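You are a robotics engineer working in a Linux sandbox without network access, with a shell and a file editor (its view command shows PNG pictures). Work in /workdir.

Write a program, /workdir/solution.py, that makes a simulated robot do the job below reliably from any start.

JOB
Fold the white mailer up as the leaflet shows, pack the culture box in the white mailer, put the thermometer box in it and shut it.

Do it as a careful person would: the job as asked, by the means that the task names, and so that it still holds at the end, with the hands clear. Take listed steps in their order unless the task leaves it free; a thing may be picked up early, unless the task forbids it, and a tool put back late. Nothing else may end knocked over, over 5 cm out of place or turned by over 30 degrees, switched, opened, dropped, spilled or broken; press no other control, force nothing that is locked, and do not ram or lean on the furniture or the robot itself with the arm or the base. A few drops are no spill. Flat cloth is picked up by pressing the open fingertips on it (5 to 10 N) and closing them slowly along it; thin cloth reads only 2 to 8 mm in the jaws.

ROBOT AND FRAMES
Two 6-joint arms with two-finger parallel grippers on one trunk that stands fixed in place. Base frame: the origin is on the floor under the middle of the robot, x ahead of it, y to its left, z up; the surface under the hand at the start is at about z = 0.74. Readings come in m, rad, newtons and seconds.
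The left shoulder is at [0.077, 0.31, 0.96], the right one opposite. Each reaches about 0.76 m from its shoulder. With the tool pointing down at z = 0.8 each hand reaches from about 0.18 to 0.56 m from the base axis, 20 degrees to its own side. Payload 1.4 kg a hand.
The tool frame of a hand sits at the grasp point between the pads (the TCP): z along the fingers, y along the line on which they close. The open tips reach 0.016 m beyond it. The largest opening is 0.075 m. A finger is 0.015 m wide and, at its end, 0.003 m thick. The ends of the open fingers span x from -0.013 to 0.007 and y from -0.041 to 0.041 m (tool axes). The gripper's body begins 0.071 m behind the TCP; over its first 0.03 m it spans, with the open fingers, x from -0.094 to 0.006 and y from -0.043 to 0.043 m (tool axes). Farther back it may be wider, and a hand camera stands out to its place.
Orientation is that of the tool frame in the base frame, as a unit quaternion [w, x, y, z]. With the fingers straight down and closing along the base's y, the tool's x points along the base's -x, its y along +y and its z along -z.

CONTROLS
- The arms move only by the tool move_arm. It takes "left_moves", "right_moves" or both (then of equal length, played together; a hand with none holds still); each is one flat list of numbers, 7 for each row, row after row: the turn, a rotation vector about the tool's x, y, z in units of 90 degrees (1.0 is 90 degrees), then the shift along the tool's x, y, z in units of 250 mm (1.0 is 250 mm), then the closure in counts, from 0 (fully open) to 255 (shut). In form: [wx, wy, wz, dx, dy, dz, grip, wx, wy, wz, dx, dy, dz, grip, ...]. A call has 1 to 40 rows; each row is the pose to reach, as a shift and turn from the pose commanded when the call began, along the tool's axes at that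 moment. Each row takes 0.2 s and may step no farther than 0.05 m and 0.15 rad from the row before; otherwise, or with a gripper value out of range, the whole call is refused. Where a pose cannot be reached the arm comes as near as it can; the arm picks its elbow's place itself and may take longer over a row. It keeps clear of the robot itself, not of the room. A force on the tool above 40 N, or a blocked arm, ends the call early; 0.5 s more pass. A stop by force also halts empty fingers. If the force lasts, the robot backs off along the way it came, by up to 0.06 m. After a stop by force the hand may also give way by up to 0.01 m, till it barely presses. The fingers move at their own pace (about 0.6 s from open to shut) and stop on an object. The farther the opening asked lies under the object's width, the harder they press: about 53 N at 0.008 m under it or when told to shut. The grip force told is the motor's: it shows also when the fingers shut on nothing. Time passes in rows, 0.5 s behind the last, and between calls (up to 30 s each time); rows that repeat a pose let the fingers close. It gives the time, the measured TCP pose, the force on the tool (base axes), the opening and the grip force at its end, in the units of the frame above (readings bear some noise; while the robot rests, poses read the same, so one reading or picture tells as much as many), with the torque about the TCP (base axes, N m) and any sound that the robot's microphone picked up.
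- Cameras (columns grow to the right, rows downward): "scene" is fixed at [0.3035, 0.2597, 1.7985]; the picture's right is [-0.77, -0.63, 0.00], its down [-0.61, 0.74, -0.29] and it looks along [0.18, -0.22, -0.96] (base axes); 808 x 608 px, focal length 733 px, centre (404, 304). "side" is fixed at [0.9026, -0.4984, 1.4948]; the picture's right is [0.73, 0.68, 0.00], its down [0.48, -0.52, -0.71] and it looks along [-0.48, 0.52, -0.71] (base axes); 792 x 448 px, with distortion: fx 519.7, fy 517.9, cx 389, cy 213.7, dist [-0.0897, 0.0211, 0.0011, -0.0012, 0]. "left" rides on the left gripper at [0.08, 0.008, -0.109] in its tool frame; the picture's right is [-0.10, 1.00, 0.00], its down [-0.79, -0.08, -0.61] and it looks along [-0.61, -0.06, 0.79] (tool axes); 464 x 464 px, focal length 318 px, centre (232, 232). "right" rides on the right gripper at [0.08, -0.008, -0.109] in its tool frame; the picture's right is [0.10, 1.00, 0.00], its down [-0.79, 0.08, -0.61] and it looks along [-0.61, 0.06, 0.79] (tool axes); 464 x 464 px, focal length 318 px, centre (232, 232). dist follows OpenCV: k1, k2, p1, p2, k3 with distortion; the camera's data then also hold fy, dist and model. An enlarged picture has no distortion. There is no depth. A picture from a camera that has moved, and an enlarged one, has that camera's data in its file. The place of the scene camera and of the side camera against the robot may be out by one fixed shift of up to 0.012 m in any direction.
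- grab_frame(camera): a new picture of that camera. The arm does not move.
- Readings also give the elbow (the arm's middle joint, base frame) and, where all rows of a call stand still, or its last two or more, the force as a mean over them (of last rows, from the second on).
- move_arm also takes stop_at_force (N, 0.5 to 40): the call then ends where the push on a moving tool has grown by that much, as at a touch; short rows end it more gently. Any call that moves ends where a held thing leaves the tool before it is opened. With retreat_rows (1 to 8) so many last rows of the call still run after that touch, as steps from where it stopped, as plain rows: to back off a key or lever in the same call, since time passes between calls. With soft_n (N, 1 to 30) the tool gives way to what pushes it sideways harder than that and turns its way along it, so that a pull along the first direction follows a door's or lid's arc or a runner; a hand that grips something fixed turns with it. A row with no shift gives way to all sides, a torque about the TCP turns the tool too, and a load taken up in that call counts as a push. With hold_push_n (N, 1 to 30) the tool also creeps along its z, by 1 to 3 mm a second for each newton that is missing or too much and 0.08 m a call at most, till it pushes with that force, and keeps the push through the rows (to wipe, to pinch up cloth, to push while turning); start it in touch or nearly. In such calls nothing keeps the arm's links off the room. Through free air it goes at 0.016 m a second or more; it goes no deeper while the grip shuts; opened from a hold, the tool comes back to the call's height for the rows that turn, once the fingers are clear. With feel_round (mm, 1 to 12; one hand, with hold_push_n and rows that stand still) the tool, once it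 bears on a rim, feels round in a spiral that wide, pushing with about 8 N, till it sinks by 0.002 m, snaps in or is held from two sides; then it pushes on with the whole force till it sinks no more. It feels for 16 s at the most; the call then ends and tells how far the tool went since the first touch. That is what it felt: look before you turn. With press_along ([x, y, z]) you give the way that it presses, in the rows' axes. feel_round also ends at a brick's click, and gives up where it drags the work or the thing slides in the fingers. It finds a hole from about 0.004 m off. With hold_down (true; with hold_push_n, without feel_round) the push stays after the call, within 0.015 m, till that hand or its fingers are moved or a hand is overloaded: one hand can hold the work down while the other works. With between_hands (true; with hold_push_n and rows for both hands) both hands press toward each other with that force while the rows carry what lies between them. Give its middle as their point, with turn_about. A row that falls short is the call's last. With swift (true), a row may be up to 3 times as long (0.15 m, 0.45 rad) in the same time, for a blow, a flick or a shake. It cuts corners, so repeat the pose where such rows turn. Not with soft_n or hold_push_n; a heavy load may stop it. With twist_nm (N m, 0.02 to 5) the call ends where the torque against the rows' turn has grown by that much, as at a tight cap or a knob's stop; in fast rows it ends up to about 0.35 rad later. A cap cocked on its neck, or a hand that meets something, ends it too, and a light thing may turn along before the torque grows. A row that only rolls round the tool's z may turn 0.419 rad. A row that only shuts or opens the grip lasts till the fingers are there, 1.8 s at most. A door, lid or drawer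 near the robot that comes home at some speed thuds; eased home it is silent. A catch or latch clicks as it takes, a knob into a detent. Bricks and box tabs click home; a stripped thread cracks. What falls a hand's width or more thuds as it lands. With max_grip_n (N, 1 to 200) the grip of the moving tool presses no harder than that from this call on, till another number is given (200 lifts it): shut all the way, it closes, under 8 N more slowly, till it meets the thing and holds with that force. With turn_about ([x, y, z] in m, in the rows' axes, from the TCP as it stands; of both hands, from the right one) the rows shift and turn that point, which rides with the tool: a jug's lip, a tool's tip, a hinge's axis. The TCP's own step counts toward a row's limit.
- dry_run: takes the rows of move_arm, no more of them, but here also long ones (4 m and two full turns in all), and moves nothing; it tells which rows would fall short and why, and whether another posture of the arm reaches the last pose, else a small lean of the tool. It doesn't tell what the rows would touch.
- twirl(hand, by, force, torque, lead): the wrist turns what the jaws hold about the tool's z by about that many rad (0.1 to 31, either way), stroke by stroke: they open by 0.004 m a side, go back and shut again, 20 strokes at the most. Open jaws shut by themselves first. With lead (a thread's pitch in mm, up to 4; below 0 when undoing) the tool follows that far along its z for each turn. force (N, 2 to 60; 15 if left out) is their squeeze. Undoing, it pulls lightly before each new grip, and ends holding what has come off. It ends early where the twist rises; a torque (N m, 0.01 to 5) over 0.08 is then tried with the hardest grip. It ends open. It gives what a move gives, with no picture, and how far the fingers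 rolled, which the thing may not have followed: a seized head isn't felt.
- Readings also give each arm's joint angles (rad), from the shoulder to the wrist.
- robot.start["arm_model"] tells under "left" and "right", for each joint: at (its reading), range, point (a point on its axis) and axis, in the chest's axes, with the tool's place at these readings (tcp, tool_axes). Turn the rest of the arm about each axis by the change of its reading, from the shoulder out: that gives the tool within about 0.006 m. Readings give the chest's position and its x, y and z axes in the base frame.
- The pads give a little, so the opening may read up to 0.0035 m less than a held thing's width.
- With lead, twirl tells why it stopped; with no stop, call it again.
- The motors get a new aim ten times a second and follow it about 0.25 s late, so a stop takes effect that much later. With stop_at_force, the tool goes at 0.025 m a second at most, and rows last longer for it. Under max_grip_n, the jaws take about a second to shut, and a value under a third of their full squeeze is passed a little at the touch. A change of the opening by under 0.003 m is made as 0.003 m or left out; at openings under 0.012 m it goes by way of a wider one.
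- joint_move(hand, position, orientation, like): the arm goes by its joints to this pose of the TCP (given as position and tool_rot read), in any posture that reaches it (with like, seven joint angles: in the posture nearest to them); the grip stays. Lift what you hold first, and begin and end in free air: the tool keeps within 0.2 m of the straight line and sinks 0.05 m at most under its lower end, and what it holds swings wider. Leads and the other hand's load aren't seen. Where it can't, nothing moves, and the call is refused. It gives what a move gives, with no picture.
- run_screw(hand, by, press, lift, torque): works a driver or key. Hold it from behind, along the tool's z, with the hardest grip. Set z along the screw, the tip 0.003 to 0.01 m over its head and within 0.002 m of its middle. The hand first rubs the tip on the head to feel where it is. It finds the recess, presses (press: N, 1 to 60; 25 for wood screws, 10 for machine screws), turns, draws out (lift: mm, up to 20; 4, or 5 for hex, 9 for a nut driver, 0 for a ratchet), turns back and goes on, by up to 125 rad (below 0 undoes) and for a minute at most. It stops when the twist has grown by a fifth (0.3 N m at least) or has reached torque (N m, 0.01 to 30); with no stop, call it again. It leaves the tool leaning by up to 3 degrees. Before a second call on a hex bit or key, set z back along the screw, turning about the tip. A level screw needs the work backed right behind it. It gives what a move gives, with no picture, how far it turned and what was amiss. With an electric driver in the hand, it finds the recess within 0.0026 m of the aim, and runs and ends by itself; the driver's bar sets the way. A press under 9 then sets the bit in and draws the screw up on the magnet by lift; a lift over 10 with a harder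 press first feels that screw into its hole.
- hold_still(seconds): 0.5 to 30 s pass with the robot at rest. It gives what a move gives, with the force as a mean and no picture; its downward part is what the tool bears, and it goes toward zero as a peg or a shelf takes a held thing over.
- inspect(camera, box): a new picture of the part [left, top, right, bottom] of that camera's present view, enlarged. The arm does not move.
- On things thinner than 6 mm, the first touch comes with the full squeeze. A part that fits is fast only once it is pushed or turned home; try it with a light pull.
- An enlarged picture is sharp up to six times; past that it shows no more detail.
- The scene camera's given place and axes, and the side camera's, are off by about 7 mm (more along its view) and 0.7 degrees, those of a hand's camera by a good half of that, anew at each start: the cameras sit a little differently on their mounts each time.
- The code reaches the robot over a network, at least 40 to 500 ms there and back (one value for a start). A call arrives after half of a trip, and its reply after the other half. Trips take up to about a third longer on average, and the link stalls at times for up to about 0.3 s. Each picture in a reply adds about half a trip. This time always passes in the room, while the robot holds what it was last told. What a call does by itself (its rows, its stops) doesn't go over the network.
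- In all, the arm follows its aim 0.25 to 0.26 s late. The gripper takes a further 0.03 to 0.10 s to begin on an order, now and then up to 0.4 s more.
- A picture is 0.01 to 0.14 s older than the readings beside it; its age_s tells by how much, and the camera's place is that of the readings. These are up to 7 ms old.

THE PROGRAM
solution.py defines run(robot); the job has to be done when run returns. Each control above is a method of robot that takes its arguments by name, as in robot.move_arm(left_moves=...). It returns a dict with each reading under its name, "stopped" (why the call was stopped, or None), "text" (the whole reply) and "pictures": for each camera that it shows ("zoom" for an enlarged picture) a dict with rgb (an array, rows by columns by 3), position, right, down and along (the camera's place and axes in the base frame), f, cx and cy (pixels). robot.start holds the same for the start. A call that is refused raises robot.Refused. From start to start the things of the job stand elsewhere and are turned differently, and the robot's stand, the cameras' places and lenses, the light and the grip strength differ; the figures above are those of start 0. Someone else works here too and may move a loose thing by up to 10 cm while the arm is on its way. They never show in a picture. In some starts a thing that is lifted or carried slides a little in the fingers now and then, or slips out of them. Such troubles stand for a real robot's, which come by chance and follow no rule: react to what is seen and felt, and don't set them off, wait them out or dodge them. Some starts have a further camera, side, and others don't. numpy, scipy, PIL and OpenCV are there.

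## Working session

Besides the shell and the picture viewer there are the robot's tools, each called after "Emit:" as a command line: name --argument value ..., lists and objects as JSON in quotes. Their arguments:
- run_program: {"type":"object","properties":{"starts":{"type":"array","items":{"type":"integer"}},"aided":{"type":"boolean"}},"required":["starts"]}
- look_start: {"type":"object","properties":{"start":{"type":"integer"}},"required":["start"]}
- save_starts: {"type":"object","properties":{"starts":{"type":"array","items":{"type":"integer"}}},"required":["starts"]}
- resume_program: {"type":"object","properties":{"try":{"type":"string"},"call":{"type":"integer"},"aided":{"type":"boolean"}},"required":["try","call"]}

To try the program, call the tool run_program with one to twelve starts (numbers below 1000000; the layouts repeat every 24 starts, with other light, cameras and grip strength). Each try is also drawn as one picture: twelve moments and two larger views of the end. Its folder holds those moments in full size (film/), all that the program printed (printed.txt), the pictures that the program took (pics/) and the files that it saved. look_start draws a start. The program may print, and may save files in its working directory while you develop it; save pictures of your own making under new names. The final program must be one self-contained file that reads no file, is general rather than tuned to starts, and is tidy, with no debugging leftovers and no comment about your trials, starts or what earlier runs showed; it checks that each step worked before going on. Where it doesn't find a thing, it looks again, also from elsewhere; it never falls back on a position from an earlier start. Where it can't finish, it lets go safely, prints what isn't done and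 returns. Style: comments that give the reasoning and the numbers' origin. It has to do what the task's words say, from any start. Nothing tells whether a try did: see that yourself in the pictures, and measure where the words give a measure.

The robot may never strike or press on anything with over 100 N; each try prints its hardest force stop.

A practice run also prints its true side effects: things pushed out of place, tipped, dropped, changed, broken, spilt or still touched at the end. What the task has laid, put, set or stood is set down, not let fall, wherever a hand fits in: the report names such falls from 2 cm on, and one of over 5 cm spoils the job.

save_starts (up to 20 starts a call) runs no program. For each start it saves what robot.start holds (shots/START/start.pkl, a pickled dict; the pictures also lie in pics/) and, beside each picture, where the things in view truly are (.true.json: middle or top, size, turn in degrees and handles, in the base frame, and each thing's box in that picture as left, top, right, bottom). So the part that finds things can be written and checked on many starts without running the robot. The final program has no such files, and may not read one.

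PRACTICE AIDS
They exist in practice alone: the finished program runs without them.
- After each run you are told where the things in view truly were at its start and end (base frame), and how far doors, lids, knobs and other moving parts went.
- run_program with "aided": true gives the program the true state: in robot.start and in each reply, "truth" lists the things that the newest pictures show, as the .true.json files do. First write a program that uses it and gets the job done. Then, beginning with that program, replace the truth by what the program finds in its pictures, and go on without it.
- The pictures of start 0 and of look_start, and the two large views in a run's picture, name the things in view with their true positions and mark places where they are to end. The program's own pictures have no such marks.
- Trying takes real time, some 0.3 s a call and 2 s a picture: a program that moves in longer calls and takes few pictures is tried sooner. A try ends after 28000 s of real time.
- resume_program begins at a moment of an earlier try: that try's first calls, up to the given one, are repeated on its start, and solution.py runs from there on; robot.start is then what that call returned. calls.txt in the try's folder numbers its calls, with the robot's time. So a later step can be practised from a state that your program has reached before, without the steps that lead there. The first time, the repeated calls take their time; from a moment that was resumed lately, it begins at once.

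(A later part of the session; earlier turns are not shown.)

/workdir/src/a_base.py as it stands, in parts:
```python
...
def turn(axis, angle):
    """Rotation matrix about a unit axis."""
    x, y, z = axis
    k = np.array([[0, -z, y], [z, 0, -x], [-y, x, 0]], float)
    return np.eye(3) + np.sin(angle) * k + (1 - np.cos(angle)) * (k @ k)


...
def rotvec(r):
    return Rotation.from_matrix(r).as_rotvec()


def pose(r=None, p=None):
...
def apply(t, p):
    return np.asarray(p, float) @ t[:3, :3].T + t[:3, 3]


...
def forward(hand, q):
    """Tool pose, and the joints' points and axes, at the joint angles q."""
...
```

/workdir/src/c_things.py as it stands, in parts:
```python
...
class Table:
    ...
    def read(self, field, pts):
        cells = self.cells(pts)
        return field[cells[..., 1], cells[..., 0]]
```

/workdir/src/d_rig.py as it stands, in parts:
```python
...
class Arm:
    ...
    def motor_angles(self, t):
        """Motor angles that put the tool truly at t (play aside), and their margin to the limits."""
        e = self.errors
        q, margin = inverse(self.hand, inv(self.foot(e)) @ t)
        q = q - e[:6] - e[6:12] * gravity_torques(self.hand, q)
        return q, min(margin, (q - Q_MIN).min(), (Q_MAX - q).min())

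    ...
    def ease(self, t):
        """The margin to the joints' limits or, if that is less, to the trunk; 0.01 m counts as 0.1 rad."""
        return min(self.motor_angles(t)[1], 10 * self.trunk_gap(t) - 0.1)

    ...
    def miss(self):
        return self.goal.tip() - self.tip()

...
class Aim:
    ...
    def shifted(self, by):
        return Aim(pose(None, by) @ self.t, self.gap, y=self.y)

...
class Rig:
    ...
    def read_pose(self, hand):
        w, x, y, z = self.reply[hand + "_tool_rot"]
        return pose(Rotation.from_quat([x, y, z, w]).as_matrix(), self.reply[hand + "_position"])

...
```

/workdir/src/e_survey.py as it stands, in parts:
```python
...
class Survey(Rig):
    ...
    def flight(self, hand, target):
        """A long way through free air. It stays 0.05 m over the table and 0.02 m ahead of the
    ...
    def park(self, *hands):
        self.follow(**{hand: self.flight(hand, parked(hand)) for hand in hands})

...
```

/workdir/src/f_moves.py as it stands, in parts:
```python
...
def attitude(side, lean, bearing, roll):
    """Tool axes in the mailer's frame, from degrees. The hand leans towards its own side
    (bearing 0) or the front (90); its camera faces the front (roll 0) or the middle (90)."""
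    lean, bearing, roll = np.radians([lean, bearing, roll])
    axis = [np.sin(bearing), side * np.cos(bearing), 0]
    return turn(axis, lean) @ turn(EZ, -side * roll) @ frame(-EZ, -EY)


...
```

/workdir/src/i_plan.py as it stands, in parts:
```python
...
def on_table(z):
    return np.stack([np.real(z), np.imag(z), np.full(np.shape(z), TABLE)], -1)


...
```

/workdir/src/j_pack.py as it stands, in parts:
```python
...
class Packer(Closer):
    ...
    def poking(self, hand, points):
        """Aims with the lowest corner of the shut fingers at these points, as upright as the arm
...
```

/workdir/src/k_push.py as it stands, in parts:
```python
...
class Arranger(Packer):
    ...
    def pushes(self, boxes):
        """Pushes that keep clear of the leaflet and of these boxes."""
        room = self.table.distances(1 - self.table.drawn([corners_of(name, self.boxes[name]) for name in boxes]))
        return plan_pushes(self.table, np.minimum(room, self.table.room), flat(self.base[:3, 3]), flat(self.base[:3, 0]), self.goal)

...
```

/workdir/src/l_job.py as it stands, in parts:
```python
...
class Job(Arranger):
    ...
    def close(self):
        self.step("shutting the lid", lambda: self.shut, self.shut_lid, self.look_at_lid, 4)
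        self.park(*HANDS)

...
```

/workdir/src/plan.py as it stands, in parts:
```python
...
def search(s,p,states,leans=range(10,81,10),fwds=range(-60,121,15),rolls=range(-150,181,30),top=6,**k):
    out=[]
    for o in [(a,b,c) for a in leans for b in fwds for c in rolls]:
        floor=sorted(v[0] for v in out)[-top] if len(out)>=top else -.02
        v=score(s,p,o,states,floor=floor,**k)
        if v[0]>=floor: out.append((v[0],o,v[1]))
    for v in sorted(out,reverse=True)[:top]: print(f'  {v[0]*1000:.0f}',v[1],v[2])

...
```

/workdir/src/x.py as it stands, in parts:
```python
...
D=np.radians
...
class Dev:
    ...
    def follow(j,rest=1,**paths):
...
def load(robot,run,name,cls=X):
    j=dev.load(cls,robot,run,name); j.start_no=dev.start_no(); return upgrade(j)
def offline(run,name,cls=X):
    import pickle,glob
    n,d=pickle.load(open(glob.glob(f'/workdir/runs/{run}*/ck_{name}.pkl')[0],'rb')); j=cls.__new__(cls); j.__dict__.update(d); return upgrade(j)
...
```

Emit:
resume_program --try "065_start22" --call 2

```text
start 22: the program ran to its end; ended at 3 s after 13 calls; force stops 0; side effects: none; picture: runs/066_start22/film.png
truly, at the start (base frame, m): white mailer middle [0.394, -0.002, 0.741], turned -117.0 degrees; culture box middle [0.4, 0.35, 0.749], turned 159.0 degrees; white mailer inside top [0.398, -0.004, 0.743], turned -117.0 degrees; thermometer box middle [0.444, -0.373, 0.749], turned -31.0 degrees; white mailer right wall top middle [0.318, -0.154, 0.741], turned to 0.0 degrees (shut 90.0, open 0.0); white mailer right inner wall middle [0.303, -0.184, 0.741], turned to 0.0 degrees (shut 90.0, open 0.0); white mailer right outer wall middle [0.334, -0.123, 0.741], turned to 0.0 degrees (shut 90.0, open 0.0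); white mailer right back ear middle [0.419, -0.157, 0.741], turned to 0.0 degrees (shut 90.0, open 0.0); white mailer right front ear middle [0.255, -0.075, 0.741], turned to -0.0 degrees (shut 90.0, open 0.0); white mailer right lid wing middle [0.508, -0.188, 0.741], turned to 0.0 degrees (shut 90.0, open 0.0); white mailer left front ear middle [0.369, 0.153, 0.741], turned to -0.0 degrees (shut 90.0, open 0.0); white mailer front wall middle [0.311, 0.04, 0.741], turned to 0.0 degrees (shut 90.0, open 0.0); white mailer back wall middle [0.478, -0.044, 0.741], turned to -0.0 degrees (shut 90.0, open 0.0); white mailer left outer wall middle [0.455, 0.119, 0.741], turned to 0.0 degrees (shut 90.0, open 0.0); white mailer lid middle [0.559, -0.085, 0.741], turned to -0.0 degrees (shut 90.0, open 0.0); white mailer left wall top middle [0.471, 0.15, 0.741], turned to 0.0 degrees (shut 90.0, open 0.0)
truly, at the end (base frame, m): white mailer middle [0.394, -0.002, 0.741], turned -117.0 degrees; culture box middle [0.4, 0.35, 0.749], turned 159.0 degrees; white mailer inside top [0.398, -0.004, 0.743], turned -117.0 degrees; thermometer box middle [0.444, -0.373, 0.749], turned -31.0 degrees; white mailer right wall top middle [0.318, -0.154, 0.741], turned to 0.0 degrees (shut 90.0, open 0.0); white mailer right inner wall middle [0.303, -0.184, 0.741], turned to 0.0 degrees (shut 90.0, open 0.0); white mailer right outer wall middle [0.334, -0.123, 0.741], turned to 0.0 degrees (shut 90.0, open 0.0); white mailer right back ear middle [0.419, -0.157, 0.741], turned to 0.0 degrees (shut 90.0, open 0.0); white mailer right front ear middle [0.255, -0.075, 0.741], turned to -0.0 degrees (shut 90.0, open 0.0); white mailer right lid wing middle [0.508, -0.188, 0.741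], turned to 0.0 degrees (shut 90.0, open 0.0); white mailer left front ear middle [0.369, 0.153, 0.741], turned to -0.0 degrees (shut 90.0, open 0.0); white mailer front wall middle [0.311, 0.04, 0.741], turned to 0.0 degrees (shut 90.0, open 0.0); white mailer back wall middle [0.478, -0.044, 0.741], turned to -0.0 degrees (shut 90.0, open 0.0); white mailer left outer wall middle [0.455, 0.119, 0.741], turned to 0.0 degrees (shut 90.0, open 0.0); white mailer lid middle [0.559, -0.085, 0.741], turned to -0.0 degrees (shut 90.0, open 0.0); white mailer left wall top middle [0.471, 0.15, 0.741], turned to 0.0 degrees (shut 90.0, open 0.0)
truly, parts that move: white mailer right wall top turns from 90 (shut) to 0 (open) degrees: 0 at the start, 0 to 0 on the way, 0 at the end; white mailer right inner wall turns from 90 (shut) to 0 (open) degrees: 0 at the start, 0 to 0 on the way, 0 at the end; white mailer right outer wall turns from 90 (shut) to 0 (open) degrees: 0 at the start, 0 to 0 on the way, 0 at the end; white mailer right back ear turns from 90 (shut) to 0 (open) degrees: 0 at the start, 0 to 0 on the way, 0 at the end; white mailer right front ear turns from 90 (shut) to 0 (open) degrees: -0 at the start, -0 to -0 on the way, -0 at the end; white mailer right lid wing turns from 90 (shut) to 0 (open) degrees: 0 at the start, 0 to 0 on the way, 0 at the end; white mailer left front ear turns from 90 (shut) to 0 (open) degrees: -0 at the start, -0 to -0 on the way, -0 at the end; white mailer front wall turns from 90 (shut) to 0 (open) degrees: 0 at the start, 0 to 0 on the way, 0 at the end
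every row is in reach
-0.07 0.68 0.142 True
-0.07 0.7 0.136 True
-0.07 0.72 0.142 True
-0.07 0.74 0.166 True
-0.07 0.76 0.166 True
-0.07 0.8 0.184 False
-0.2 0.68 0.214 True
-0.2 0.7 0.208 True
-0.2 0.72 0.202 True
-0.2 0.74 0.196 True
-0.2 0.76 0.184 True
-0.2 0.8 0.172 True
```

```bash
cd /workdir && cat > solution.py <<'E'
import sys; sys.path.insert(0,'/workdir/src')
from x import *
def run(robot):
    j=load(robot,'065','laid'); a=j.arms['right']; C=j.read_pose('right')
    def dry(ts,gap=OPEN):
        rows=[]
        for t in ts:
            d=inv(C)@t; rows+=[*(rotvec(d[:3,:3])/(np.pi/2)),*(d[:3,3]/.25),round(255*(1-gap/OPEN))]
        return robot.dry_run(right_moves=[float(v) for v in rows])['text']
    R0=turn(EZ,-np.pi/2)@attitude(1,18,0,-90)
    def T(p,R): return pose(R,np.array(p)-R@[0,0,TIP_Z])
    for name,R in (('crack',R0),('down0',R_DOWN),('down90',turn(EZ,np.pi/2)@R_DOWN)):
      for y in (0,-.07,-.2,-.3,-.45):
        out=[]
        for z in (.68,.70,.72,.74,.77,.80,.85):
            xs=np.arange(.34,.13,-.006); s=dry([T([.34,y,.8],R)]+[T([x,y,z],R) for x in xs]); m=re.search(r'rows? (\d+)',s)
            out.append((f'{xs[int(m.group(1))-2]:.3f}' if m else '-')+('b' if 'body' in s[:120] else ' '))
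        print(name,y,*out)
    print(s[:400])
E
```

```text
(no output)
```

Emit:
resume_program --try "065_start22" --call 2

```text
start 22: the program ran to its end; ended at 12 s after 105 calls; force stops 0; side effects: none; picture: runs/067_start22/film.png
truly, at the start (base frame, m): white mailer middle [0.394, -0.002, 0.741], turned -117.0 degrees; culture box middle [0.4, 0.35, 0.749], turned 159.0 degrees; white mailer inside top [0.398, -0.004, 0.743], turned -117.0 degrees; thermometer box middle [0.444, -0.373, 0.749], turned -31.0 degrees; white mailer right wall top middle [0.318, -0.154, 0.741], turned to 0.0 degrees (shut 90.0, open 0.0); white mailer right inner wall middle [0.303, -0.184, 0.741], turned to 0.0 degrees (shut 90.0, open 0.0); white mailer right outer wall middle [0.334, -0.123, 0.741], turned to 0.0 degrees (shut 90.0, open 0.0); white mailer right back ear middle [0.419, -0.157, 0.741], turned to 0.0 degrees (shut 90.0, open 0.0); white mailer right front ear middle [0.255, -0.075, 0.741], turned to -0.0 degrees (shut 90.0, open 0.0); white mailer right lid wing middle [0.508, -0.188, 0.741], turned to 0.0 degrees (shut 90.0, open 0.0); white mailer left front ear middle [0.369, 0.153, 0.741], turned to -0.0 degrees (shut 90.0, open 0.0); white mailer front wall middle [0.311, 0.04, 0.741], turned to 0.0 degrees (shut 90.0, open 0.0); white mailer back wall middle [0.478, -0.044, 0.741], turned to -0.0 degrees (shut 90.0, open 0.0); white mailer left outer wall middle [0.455, 0.119, 0.741], turned to 0.0 degrees (shut 90.0, open 0.0); white mailer lid middle [0.559, -0.085, 0.741], turned to -0.0 degrees (shut 90.0, open 0.0); white mailer left wall top middle [0.471, 0.15, 0.741], turned to 0.0 degrees (shut 90.0,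 open 0.0)
truly, at the end (base frame, m): white mailer middle [0.394, -0.002, 0.741], turned -117.0 degrees; culture box middle [0.4, 0.35, 0.749], turned 159.0 degrees; white mailer inside top [0.398, -0.004, 0.743], turned -117.0 degrees; thermometer box middle [0.444, -0.373, 0.749], turned -31.0 degrees; white mailer right wall top middle [0.318, -0.154, 0.741], turned to 0.0 degrees (shut 90.0, open 0.0); white mailer right inner wall middle [0.303, -0.184, 0.741], turned to 0.0 degrees (shut 90.0, open 0.0); white mailer right outer wall middle [0.334, -0.123, 0.741], turned to 0.0 degrees (shut 90.0, open 0.0); white mailer right back ear middle [0.419, -0.157, 0.741], turned to 0.0 degrees (shut 90.0, open 0.0); white mailer right front ear middle [0.255, -0.075, 0.741], turned to -0.0 degrees (shut 90.0, open 0.0); white mailer right lid wing middle [0.508, -0.188, 0.741], turned to 0.0 degrees (shut 90.0, open 0.0); white mailer left front ear middle [0.369, 0.153, 0.741], turned to -0.0 degrees (shut 90.0, open 0.0); white mailer front wall middle [0.311, 0.04, 0.741], turned to 0.0 degrees (shut 90.0, open 0.0); white mailer back wall middle [0.478, -0.044, 0.741], turned to -0.0 degrees (shut 90.0, open 0.0); white mailer left outer wall middle [0.455, 0.119, 0.741], turned to 0.0 degrees (shut 90.0, open 0.0); white mailer lid middle [0.559, -0.085, 0.741], turned to -0.0 degrees (shut 90.0, open 0.0); white mailer left wall top middle [0.471, 0.15, 0.741], turned to 0.0 degrees (shut 90.0, open 0.0)
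truly, parts that move: white mailer right wall top turns from 90 (shut) to 0 (open) degrees: 0 at the start, 0 to 0 on the way, 0 at the end; white mailer right inner wall turns from 90 (shut) to 0 (open) degrees: 0 at the start, 0 to 0 on the way, 0 at the end; white mailer right outer wall turns from 90 (shut) to 0 (open) degrees: 0 at the start, 0 to 0 on the way, 0 at the end; white mailer right back ear turns from 90 (shut) to 0 (open) degrees: 0 at the start, 0 to 0 on the way, 0 at the end; white mailer right front ear turns from 90 (shut) to 0 (open) degrees: -0 at the start, -0 to -0 on the way, -0 at the end; white mailer right lid wing turns from 90 (shut) to 0 (open) degrees: 0 at the start, 0 to 0 on the way, 0 at the end; white mailer left front ear turns from 90 (shut) to 0 (open) degrees: -0 at the start, -0 to -0 on the way, -0 at the end; white mailer front wall turns from 90 (shut) to 0 (open) degrees: 0 at the start, 0 to 0 on the way, 0 at the end
crack 0 0.202  0.220  0.220  0.220  0.220  0.220  0.202 
crack -0.07 0.202  0.220  0.220  0.220  0.220  0.220  0.202 
crack -0.2 0.202  0.220  0.220  0.220  0.220  0.220  0.202 
crack -0.3 0.202  0.220  0.220  0.220  0.220  0.220  0.202 
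crack -0.45 0.136  0.136  0.136  0.136  0.136  0.136  0.136 
down0 0 0.262  0.262  0.262  0.166b 0.166b 0.166b 0.298 
down0 -0.07 0.262  0.262  0.262  0.166b 0.166b 0.166b 0.166b
down0 -0.2 0.262  0.262  0.262  0.190b 0.166b 0.166b 0.166b
down0 -0.3 0.262  0.262  0.262  0.202  0.196b 0.220  0.220 
down0 -0.45 0.136b 0.166b 0.166b 0.166b 0.166b 0.166b 0.166b
down90 0 0.136  0.136  0.136  0.136  0.136  0.136  0.136 
down90 -0.07 0.190b 0.202  0.220  0.220  0.220  0.214  0.202 
down90 -0.2 0.184b 0.202  0.220  0.220  0.220  0.214  0.202 
down90 -0.3 0.184b 0.202  0.220  0.220  0.220  0.214  0.202 
down90 -0.45 0.250  0.250  0.250  0.250  0.250  0.250  0.250 
right hand would fall short: row 17, 18, 19, 20, 21, 22, 23, 24, 25, 26, 27, 28, 29, 30, 31, 32, 33, 34, 35, 36 (row 17: joint 6 at its end (1 is at the shoulder); short by 0.007 m and 0.0 rad; no clear posture reaches the last pose from here; it does with the tool turned by [-0.367, 0.367, 0.0] rad about the base axes)
```

```bash
cd /workdir && python - <<'E'
s=open('solution.py').read()
s=s[:s.index("    for name,R in")]+'''    f=open('dry.txt','w')
    for name,R in (('crack',R0),('down0',R_DOWN)):
      for y in (0,-.07,-.2,-.3):
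        for z in (.68,.72,.74,.80):
            xs=np.arange(.34,.13,-.006); s=dry([T([.34,y,.8],R)]+[T([x,y,z],R) for x in xs]); print(name,y,z,re.sub(r'(row \\d+)(, \\d+)+',r'\\1..',s),file=f)
    f.close()
'''
open('solution.py','w').write(s)
E
```

```text
(no output)
```

Emit:
resume_program --try "065_start22" --call 2

```text
start 22: the program ran to its end; ended at 5 s after 32 calls; force stops 0; side effects: none; picture: runs/068_start22/film.png
truly, at the start (base frame, m): white mailer middle [0.394, -0.002, 0.741], turned -117.0 degrees; culture box middle [0.4, 0.35, 0.749], turned 159.0 degrees; white mailer inside top [0.398, -0.004, 0.743], turned -117.0 degrees; thermometer box middle [0.444, -0.373, 0.749], turned -31.0 degrees; white mailer right wall top middle [0.318, -0.154, 0.741], turned to 0.0 degrees (shut 90.0, open 0.0); white mailer right inner wall middle [0.303, -0.184, 0.741], turned to 0.0 degrees (shut 90.0, open 0.0); white mailer right outer wall middle [0.334, -0.123, 0.741], turned to 0.0 degrees (shut 90.0, open 0.0); white mailer right back ear middle [0.419, -0.157, 0.741], turned to 0.0 degrees (shut 90.0, open 0.0); white mailer right front ear middle [0.255, -0.075, 0.741], turned to -0.0 degrees (shut 90.0, open 0.0); white mailer right lid wing middle [0.508, -0.188, 0.741], turned to 0.0 degrees (shut 90.0, open 0.0); white mailer left front ear middle [0.369, 0.153, 0.741], turned to -0.0 degrees (shut 90.0, open 0.0); white mailer front wall middle [0.311, 0.04, 0.741], turned to 0.0 degrees (shut 90.0, open 0.0); white mailer back wall middle [0.478, -0.044, 0.741], turned to -0.0 degrees (shut 90.0, open 0.0); white mailer left outer wall middle [0.455, 0.119, 0.741], turned to 0.0 degrees (shut 90.0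, open 0.0); white mailer lid middle [0.559, -0.085, 0.741], turned to -0.0 degrees (shut 90.0, open 0.0); white mailer left wall top middle [0.471, 0.15, 0.741], turned to 0.0 degrees (shut 90.0, open 0.0)
truly, at the end (base frame, m): white mailer middle [0.394, -0.002, 0.741], turned -117.0 degrees; culture box middle [0.4, 0.35, 0.749], turned 159.0 degrees; white mailer inside top [0.398, -0.004, 0.743], turned -117.0 degrees; thermometer box middle [0.444, -0.373, 0.749], turned -31.0 degrees; white mailer right wall top middle [0.318, -0.154, 0.741], turned to 0.0 degrees (shut 90.0, open 0.0); white mailer right inner wall middle [0.303, -0.184, 0.741], turned to 0.0 degrees (shut 90.0, open 0.0); white mailer right outer wall middle [0.334, -0.123, 0.741], turned to 0.0 degrees (shut 90.0, open 0.0); white mailer right back ear middle [0.419, -0.157, 0.741], turned to 0.0 degrees (shut 90.0, open 0.0); white mailer right front ear middle [0.255, -0.075, 0.741], turned to -0.0 degrees (shut 90.0, open 0.0); white mailer right lid wing middle [0.508, -0.188, 0.741], turned to 0.0 degrees (shut 90.0, open 0.0); white mailer left front ear middle [0.369, 0.153, 0.741], turned to -0.0 degrees (shut 90.0, open 0.0); white mailer front wall middle [0.311, 0.04, 0.741], turned to 0.0 degrees (shut 90.0, open 0.0); white mailer back wall middle [0.478, -0.044, 0.741], turned to -0.0 degrees (shut 90.0, open 0.0); white mailer left outer wall middle [0.455, 0.119, 0.741], turned to 0.0 degrees (shut 90.0, open 0.0); white mailer lid middle [0.559, -0.085, 0.741], turned to -0.0 degrees (shut 90.0, open 0.0); white mailer left wall top middle [0.471, 0.15, 0.741], turned to 0.0 degrees (shut 90.0, open 0.0)
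truly, parts that move: white mailer right wall top turns from 90 (shut) to 0 (open) degrees: 0 at the start, 0 to 0 on the way, 0 at the end; white mailer right inner wall turns from 90 (shut) to 0 (open) degrees: 0 at the start, 0 to 0 on the way, 0 at the end; white mailer right outer wall turns from 90 (shut) to 0 (open) degrees: 0 at the start, 0 to 0 on the way, 0 at the end; white mailer right back ear turns from 90 (shut) to 0 (open) degrees: 0 at the start, 0 to 0 on the way, 0 at the end; white mailer right front ear turns from 90 (shut) to 0 (open) degrees: -0 at the start, -0 to -0 on the way, -0 at the end; white mailer right lid wing turns from 90 (shut) to 0 (open) degrees: 0 at the start, 0 to 0 on the way, 0 at the end; white mailer left front ear turns from 90 (shut) to 0 (open) degrees: -0 at the start, -0 to -0 on the way, -0 at the end; white mailer front wall turns from 90 (shut) to 0 (open) degrees: 0 at the start, 0 to 0 on the way, 0 at the end
```

```bash
cd /workdir && cut -c1-190 runs/068*/dry.txt | sed 's/right hand would fall short//'
```

```text
crack 0 0.68 : row 25.. (row 25: the arm would meet the robot's body; short by 0.006 m and 0.0 rad; no clear posture reaches the last pose from here)
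crack 0 0.72 : row 22.. (row 22: the arm would meet the robot's body; short by 0.009 m and 0.0 rad; no clear posture reaches the last pose from here)
crack 0 0.74 : row 22.. (row 22: the arm would meet the robot's body; short by 0.009 m and 0.0 rad; no clear posture reaches the last pose from here)
crack 0 0.8 : row 22.. (row 22: the arm would meet the robot's body; short by 0.004 m and 0.0 rad; no clear posture reaches the last pose from here)
crack -0.07 0.68 : row 25.. (row 25: the arm would meet the robot's body; short by 0.006 m and 0.0 rad; no clear posture reaches the last pose from here)
crack -0.07 0.72 : row 22.. (row 22: the arm would meet the robot's body; short by 0.009 m and 0.0 rad; no clear posture reaches the last pose from here)
crack -0.07 0.74 : row 22.. (row 22: the arm would meet the robot's body; short by 0.008 m and 0.0 rad; no clear posture reaches the last pose from here)
crack -0.07 0.8 : row 22.. (row 22: the arm would meet the robot's body; short by 0.004 m and 0.0 rad; no clear posture reaches the last pose from here)
crack -0.2 0.68 : row 25.. (row 25: the arm would meet the robot's body; short by 0.006 m and 0.0 rad; no clear posture reaches the last pose from here)
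crack -0.2 0.72 : row 22.. (row 22: the arm would meet the robot's body; short by 0.008 m and 0.0 rad; no clear posture reaches the last pose from here)
crack -0.2 0.74 : row 22.. (row 22: the arm would meet the robot's body; short by 0.008 m and 0.0 rad; no clear posture reaches the last pose from here)
crack -0.2 0.8 : row 22.. (row 22: the arm would meet the robot's body; short by 0.004 m and 0.0 rad; no clear posture reaches the last pose from here)
crack -0.3 0.68 : row 25.. (row 25: the arm would meet the robot's body; short by 0.005 m and 0.0 rad; no clear posture reaches the last pose from here)
crack -0.3 0.72 : row 22.. (row 22: the arm would meet the robot's body; short by 0.008 m and 0.0 rad; no clear posture reaches the last pose from here)
crack -0.3 0.74 : row 22.. (row 22: the arm would meet the robot's body; short by 0.008 m and 0.0 rad; no clear posture reaches the last pose from here)
crack -0.3 0.8 : row 22.. (row 22: the arm would meet the robot's body; short by 0.004 m and 0.0 rad; no clear posture reaches the last pose from here)
down0 0 0.68 : row 15.. (row 15: the arm would meet the robot's body; short by 0.005 m and 0.0 rad; no clear posture reaches the last pose from here)
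down0 0 0.72 : row 15.. (row 15: the arm would meet the robot's body; short by 0.004 m and 0.0 rad; no clear posture reaches the last pose from here)
down0 0 0.74 : row 31.. (row 31: the arm would meet the robot's body; short by 0.006 m and 0.0 rad; no clear posture reaches the last pose from here)
down0 0 0.8 : row 31.. (row 31: the arm would meet the robot's body; short by 0.006 m and 0.0 rad; no clear posture reaches the last pose from here)
down0 -0.07 0.68 : row 15.. (row 15: the arm would meet the robot's body; short by 0.005 m and 0.0 rad; no clear posture reaches the last pose from here)
down0 -0.07 0.72 : row 15.. (row 15: the arm would meet the robot's body; short by 0.004 m and 0.0 rad; no clear posture reaches the last pose from here)
down0 -0.07 0.74 : row 31.. (row 31: the arm would meet the robot's body; short by 0.006 m and 0.0 rad; no clear posture reaches the last pose from here)
down0 -0.07 0.8 : row 31.. (row 31: the arm would meet the robot's body; short by 0.006 m and 0.0 rad; no clear posture reaches the last pose from here)
down0 -0.2 0.68 : row 15.. (row 15: the arm would meet the robot's body; short by 0.005 m and 0.0 rad; no clear posture reaches the last pose from here)
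down0 -0.2 0.72 : row 15.. (row 15: the arm would meet the robot's body; short by 0.004 m and 0.0 rad; no clear posture reaches the last pose from here)
down0 -0.2 0.74 : row 27.. (row 27: the arm would meet the robot's body; short by 0.005 m and 0.0 rad; no clear posture reaches the last pose from here)
down0 -0.2 0.8 : row 31.. (row 31: the arm would meet the robot's body; short by 0.006 m and 0.0 rad; no clear posture reaches the last pose from here)
down0 -0.3 0.68 : row 15.. (row 15: the arm would meet the robot's body; short by 0.005 m and 0.0 rad; no clear posture reaches the last pose from here)
down0 -0.3 0.72 : row 15.. (row 15: the arm would meet the robot's body; short by 0.004 m and 0.0 rad; no clear posture reaches the last pose from here)
down0 -0.3 0.74 : row 25.. (row 25: the arm would meet the robot's body; short by 0.005 m and 0.0 rad; no clear posture reaches the last pose from here)
down0 -0.3 0.8 : row 22.. (row 22: the arm would meet the robot's body; short by 0.007 m and 0.0 rad; no clear posture reaches the last pose from here)
```

```bash
cd /workdir && sed -n '130,140p' runs/065*/calls.txt | tr '\n' ';'; python - <<'E'
import pickle,glob,sys
sys.path.insert(0,'src')
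from x import *
np.set_printoptions(precision=3,suppress=True,linewidth=200)
j=offline('065','laid'); j.base=pose(turn(EZ,D(-90.7)),[.344,-.007,TABLE])
plan=j.pushes(j.boxes); hand,k,jj,place,heading=plan[0]; print(plan[0])
pts=on_table(place + heading * np.r_[PUSH_START[k], PUSH_TIP[k, :jj + 1]]); print(pts)
a=j.arms[hand]
for aim in j.poking(hand,pts)[::3]:
    q,m=a.motor_angles(aim.t); print(q,m,a.ease(aim.t),aim.t[:3,0],aim.t[:3,2],apply(aim.t,HAND_BODY)[:,0].min(),apply(forward(hand,q)[0],HAND_BODY)[:,0].min())
print(Q_MIN,Q_MAX)
E
```

```text
130 248.4 s move_arm;131 252.1 s move_arm;132 252.2 s grab_frame;133 252.8 s inspect;134 257.2 s move_arm;135 258.8 s move_arm;136 260.0 s move_arm;137 261.2 s move_arm;138 262.4 s move_arm;139 263.4 s move_arm;140 264.3 s move_arm;('right', np.int64(14), np.int64(3), np.complex128(0.344-0.007j), np.complex128(-0.012217000835247127-0.999925369660452j))
[[ 0.267 -0.197  0.74 ]
 [ 0.282 -0.197  0.74 ]
 [ 0.285 -0.198  0.74 ]
 [ 0.289 -0.199  0.74 ]
 [ 0.293 -0.199  0.74 ]]
[ 0.635  0.364  2.427  0.328  1.571 -0.699] 0.6153766410886115 0.45450345322302865 [-0.317 -0.948  0.   ] [ 0.  0. -1.] 0.21155933625844384 0.2076583119649907
[ 0.576  0.411  2.348  0.36   1.572 -0.714] 0.6941332694989497 0.6306890480833445 [-0.359 -0.933  0.   ] [ 0.  0. -1.] 0.22918017266933177 0.22727012839781396
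[-2.583 -1.536  0.035 -1.536  0.035 -2.059] [3.019 2.059 3.054 1.536 3.107 2.059]
```

```bash
cd /workdir; cat > solution.py <<'E'
import sys; sys.path.insert(0,'/workdir/src')
from x import *
def run(robot):
    j=load(robot,'065','laid'); j.park(*HANDS)
    for h,p in (('right',(.267,-.197)),('right',(.5,-.2)),('left',(.267,.197))):
        a=j.arms[h]; aim=j.poking(h,np.array([[*p,TABLE]]))[0]
        j.follow(2,**{h:j.flight(h,aim.shifted(.05*EZ))})
        print(h,p,'miss',a.miss()*1000,'F',j.reply[h+'_force'],a.friction*1000,a.droop*1000)
        for z in (20,14,10,8,6,4,2,0,-2,-4):
            j.go(h,aim.shifted(z/1000*EZ),rest=2); print('  ',z,'miss',a.miss()*1000,'F',j.reply[h+'_force'],a.heading)
            if j.reply[h+'_force'][2]>22: break
        j.go(h,aim.shifted(.05*EZ)); j.park(h)
E
```

```text
(no output)
```

Emit:
resume_program --try "065_start22" --call 209 --aided true

```text
start 22: the program ran to its end; ended at 449 s after 40 calls; force stops 3, the hardest at 40 N; side effects: none; picture: runs/069_start22/film.png
truly, at the start (base frame, m): white mailer middle [0.394, -0.002, 0.741], turned -117.0 degrees; culture box middle [0.4, 0.35, 0.749], turned 159.0 degrees; white mailer inside top [0.398, -0.004, 0.743], turned -117.0 degrees; thermometer box middle [0.444, -0.373, 0.749], turned -31.0 degrees; white mailer right wall top middle [0.318, -0.154, 0.741], turned to 0.0 degrees (shut 90.0, open 0.0); white mailer right inner wall middle [0.303, -0.184, 0.741], turned to 0.0 degrees (shut 90.0, open 0.0); white mailer right outer wall middle [0.334, -0.123, 0.741], turned to 0.0 degrees (shut 90.0, open 0.0); white mailer right back ear middle [0.419, -0.157, 0.741], turned to 0.0 degrees (shut 90.0, open 0.0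); white mailer right front ear middle [0.255, -0.075, 0.741], turned to -0.0 degrees (shut 90.0, open 0.0); white mailer right lid wing middle [0.508, -0.188, 0.741], turned to 0.0 degrees (shut 90.0, open 0.0); white mailer left front ear middle [0.369, 0.153, 0.741], turned to -0.0 degrees (shut 90.0, open 0.0); white mailer front wall middle [0.311, 0.04, 0.741], turned to 0.0 degrees (shut 90.0, open 0.0); white mailer back wall middle [0.478, -0.044, 0.741], turned to -0.0 degrees (shut 90.0, open 0.0); white mailer left outer wall middle [0.455, 0.119, 0.741], turned to 0.0 degrees (shut 90.0, open 0.0); white mailer lid middle [0.559, -0.085, 0.741], turned to -0.0 degrees (shut 90.0, open 0.0); white mailer left wall top middle [0.471, 0.15, 0.741], turned to 0.0 degrees (shut 90.0, open 0.0)
truly, at the end (base frame, m): white mailer middle [0.353, 0.001, 0.742], turned -88.0 degrees; culture box middle [0.417, 0.396, 0.749], turned 151.0 degrees; white mailer inside top [0.357, 0.001, 0.743], turned -88.0 degrees; thermometer box middle [0.442, -0.382, 0.749], turned 28.0 degrees; white mailer left inner wall middle [0.346, 0.205, 0.742], turned to 0.0 degrees (shut 90.0, open 0.0)
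truly, parts that move: white mailer right wall top turns from 90 (shut) to 0 (open) degrees: 0 at the start, 0 to 0 on the way, -0 at the end; white mailer right inner wall turns from 90 (shut) to 0 (open) degrees: 0 at the start, 0 to 0 on the way, 0 at the end; white mailer right outer wall turns from 90 (shut) to 0 (open) degrees: 0 at the start, 0 to 0 on the way, 0 at the end; white mailer right back ear turns from 90 (shut) to 0 (open) degrees: 0 at the start, 0 to 0 on the way, 0 at the end; white mailer right front ear turns from 90 (shut) to 0 (open) degrees: -0 at the start, -0 to -0 on the way, 0 at the end; white mailer right lid wing turns from 90 (shut) to 0 (open) degrees: 0 at the start, 0 to 0 on the way, 0 at the end; white mailer left front ear turns from 90 (shut) to 0 (open) degrees: -0 at the start, -0 to -0 on the way, 0 at the end; white mailer front wall turns from 90 (shut) to 0 (open) degrees: 0 at the start, 0 to 0 on the way, 0 at the end
.197) miss [2.5 0.7 2.5] F [-0.4, -0.2, 2.3] [ 5.1 27.5 16.1 21.4 15.6 12.6] [ 0.3  1.3  2.1  1.1 -1.5 -1.3]
   20 miss [2.8 0.6 2.2] F [0.3, 0.5, 1.9] [ 1.  1.  1. -1. -1.  1.]
   14 miss [2.6 0.6 2.3] F [-0.2, 0.0, 2.1] [ 1.  1.  1. -1. -1.  1.]
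   10 miss [2.6 0.6 2.2] F [0.6, -0.2, 0.8] [ 1.  1.  1. -1. -1.  1.]
   8 miss [2.3 0.4 2.2] F [-0.1, 0.1, 1.1] [ 1.  1.  1. -1. -1.  1.]
   6 miss [2.4 0.5 1.7] F [1.1, 0.7, 1.3] [ 1.  1.  1. -1. -1.  1.]
   4 miss [2.3 0.5 1.5] F [0.7, -0.1, 1.3] [ 1.  1.  1. -1. -1.  1.]
   2 miss [3.6 1.4 1.5] F [0.4, -0.7, 3.5] [ 1.  1.  1. -1. -1.  1.]
   0 miss [ 3.2  1.1 -0.4] F [0.5, -1.7, 4.1] [ 1.  1.  1. -1. -1.  1.]
   -2 miss [ 3.7  1.  -2.1] F [-0.3, -1.2, 8.0] [ 1.  1.  1. -1. -1.  1.]
   -4 miss [ 3.7  1.  -4.1] F [0.2, 0.7, 11.8] [ 1.  1.  1. -1. -1.  1.]
right (0.5, -0.2) miss [ 1.8 -3.7  0.1] F [-3.2, -0.2, 0.3] [ 5.1 27.5 16.1 21.4 15.6 12.6] [ 0.3  1.3  2.1  1.1 -1.5 -1.3]
   20 miss [ 2.3 -3.8  0.3] F [0.0, 0.1, 1.1] [ 1.  1.  1. -1. -1.  1.]
   14 miss [ 1.1 -4.  -0.5] F [-0.2, -0.2, 1.2] [ 1.  1.  1. -1. -1.  1.]
   10 miss [ 0.2 -4.1 -1.2] F [0.1, 0.4, 1.8] [ 1.  1.  1. -1. -1.  1.]
   8 miss [ 1.  -3.9 -1. ] F [0.4, 0.0, 1.9] [ 1.  1.  1. -1. -1.  1.]
   6 miss [ 0.7 -4.  -1.2] F [-0.4, 0.1, 1.5] [ 1.  1.  1. -1. -1.  1.]
   4 miss [ 1.5 -3.8 -0.2] F [0.3, 0.3, 1.2] [ 1.  1.  1. -1. -1.  1.]
   2 miss [ 1.4 -3.8 -1. ] F [-0.8, -0.5, 1.3] [ 1.  1.  1. -1. -1.  1.]
   0 miss [ 1.4 -3.8 -0.5] F [-0.9, 0.0, 1.2] [ 1.  1.  1. -1. -1.  1.]
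   -2 miss [ 1.1 -3.8 -2.1] F [0.2, -0.5, 3.9] [ 1.  1.  1. -1. -1.  1.]
   -4 miss [ 1.1 -3.8 -4.1] F [0.4, -1.7, 3.1] [ 1.  1.  1. -1. -1.  1.]
left (0.267, 0.197) miss [ 1.6 -0.1  1.7] F [0.1, -0.1, 1.3] [ 7.4 26.  15.  17.8 16.6 11.4] [ 1.1  1.6  4.  -0.2  0.7 -3.1]
   20 miss [1.2 0.2 1.2] F [-0.3, 0.2, 0.7] [ 1.  1.  1. -1. -1. -1.]
   14 miss [ 1.9 -0.3  2. ] F [0.7, -0.3, 1.8] [ 1.  1.  1. -1. -1. -1.]
   10 miss [ 1.6 -0.   1.7] F [-0.8, -0.1, 1.3] [ 1.  1.  1. -1. -1. -1.]
   8 miss [0.9 0.3 1.4] F [0.7, -0.2, 0.3] [ 1.  1.  1. -1. -1. -1.]
   6 miss [ 1.8 -0.2  1.3] F [1.4, -0.3, 1.1] [ 1.  1.  1. -1. -1. -1.]
   4 miss [ 1.6 -0.1  1.2] F [-0.2, 1.1, 1.8] [ 1.  1.  1. -1. -1. -1.]
   2 miss [ 1.4 -0.1  0.6] F [1.3, 1.2, 5.4] [ 1.  1.  1. -1. -1. -1.]
   0 miss [ 1.4 -0.1 -1.4] F [0.1, 1.6, 5.7] [ 1.  1.  1. -1. -1. -1.]
   -2 miss [ 1.4 -0.1 -3.4] F [0.4, 1.1, 7.8] [ 1.  1.  1. -1. -1. -1.]
   -4 miss [ 1.6 -0.2 -5.4] F [0.4, 0.9, 9.8] [ 1.  1.  1. -1. -1. -1.]
```

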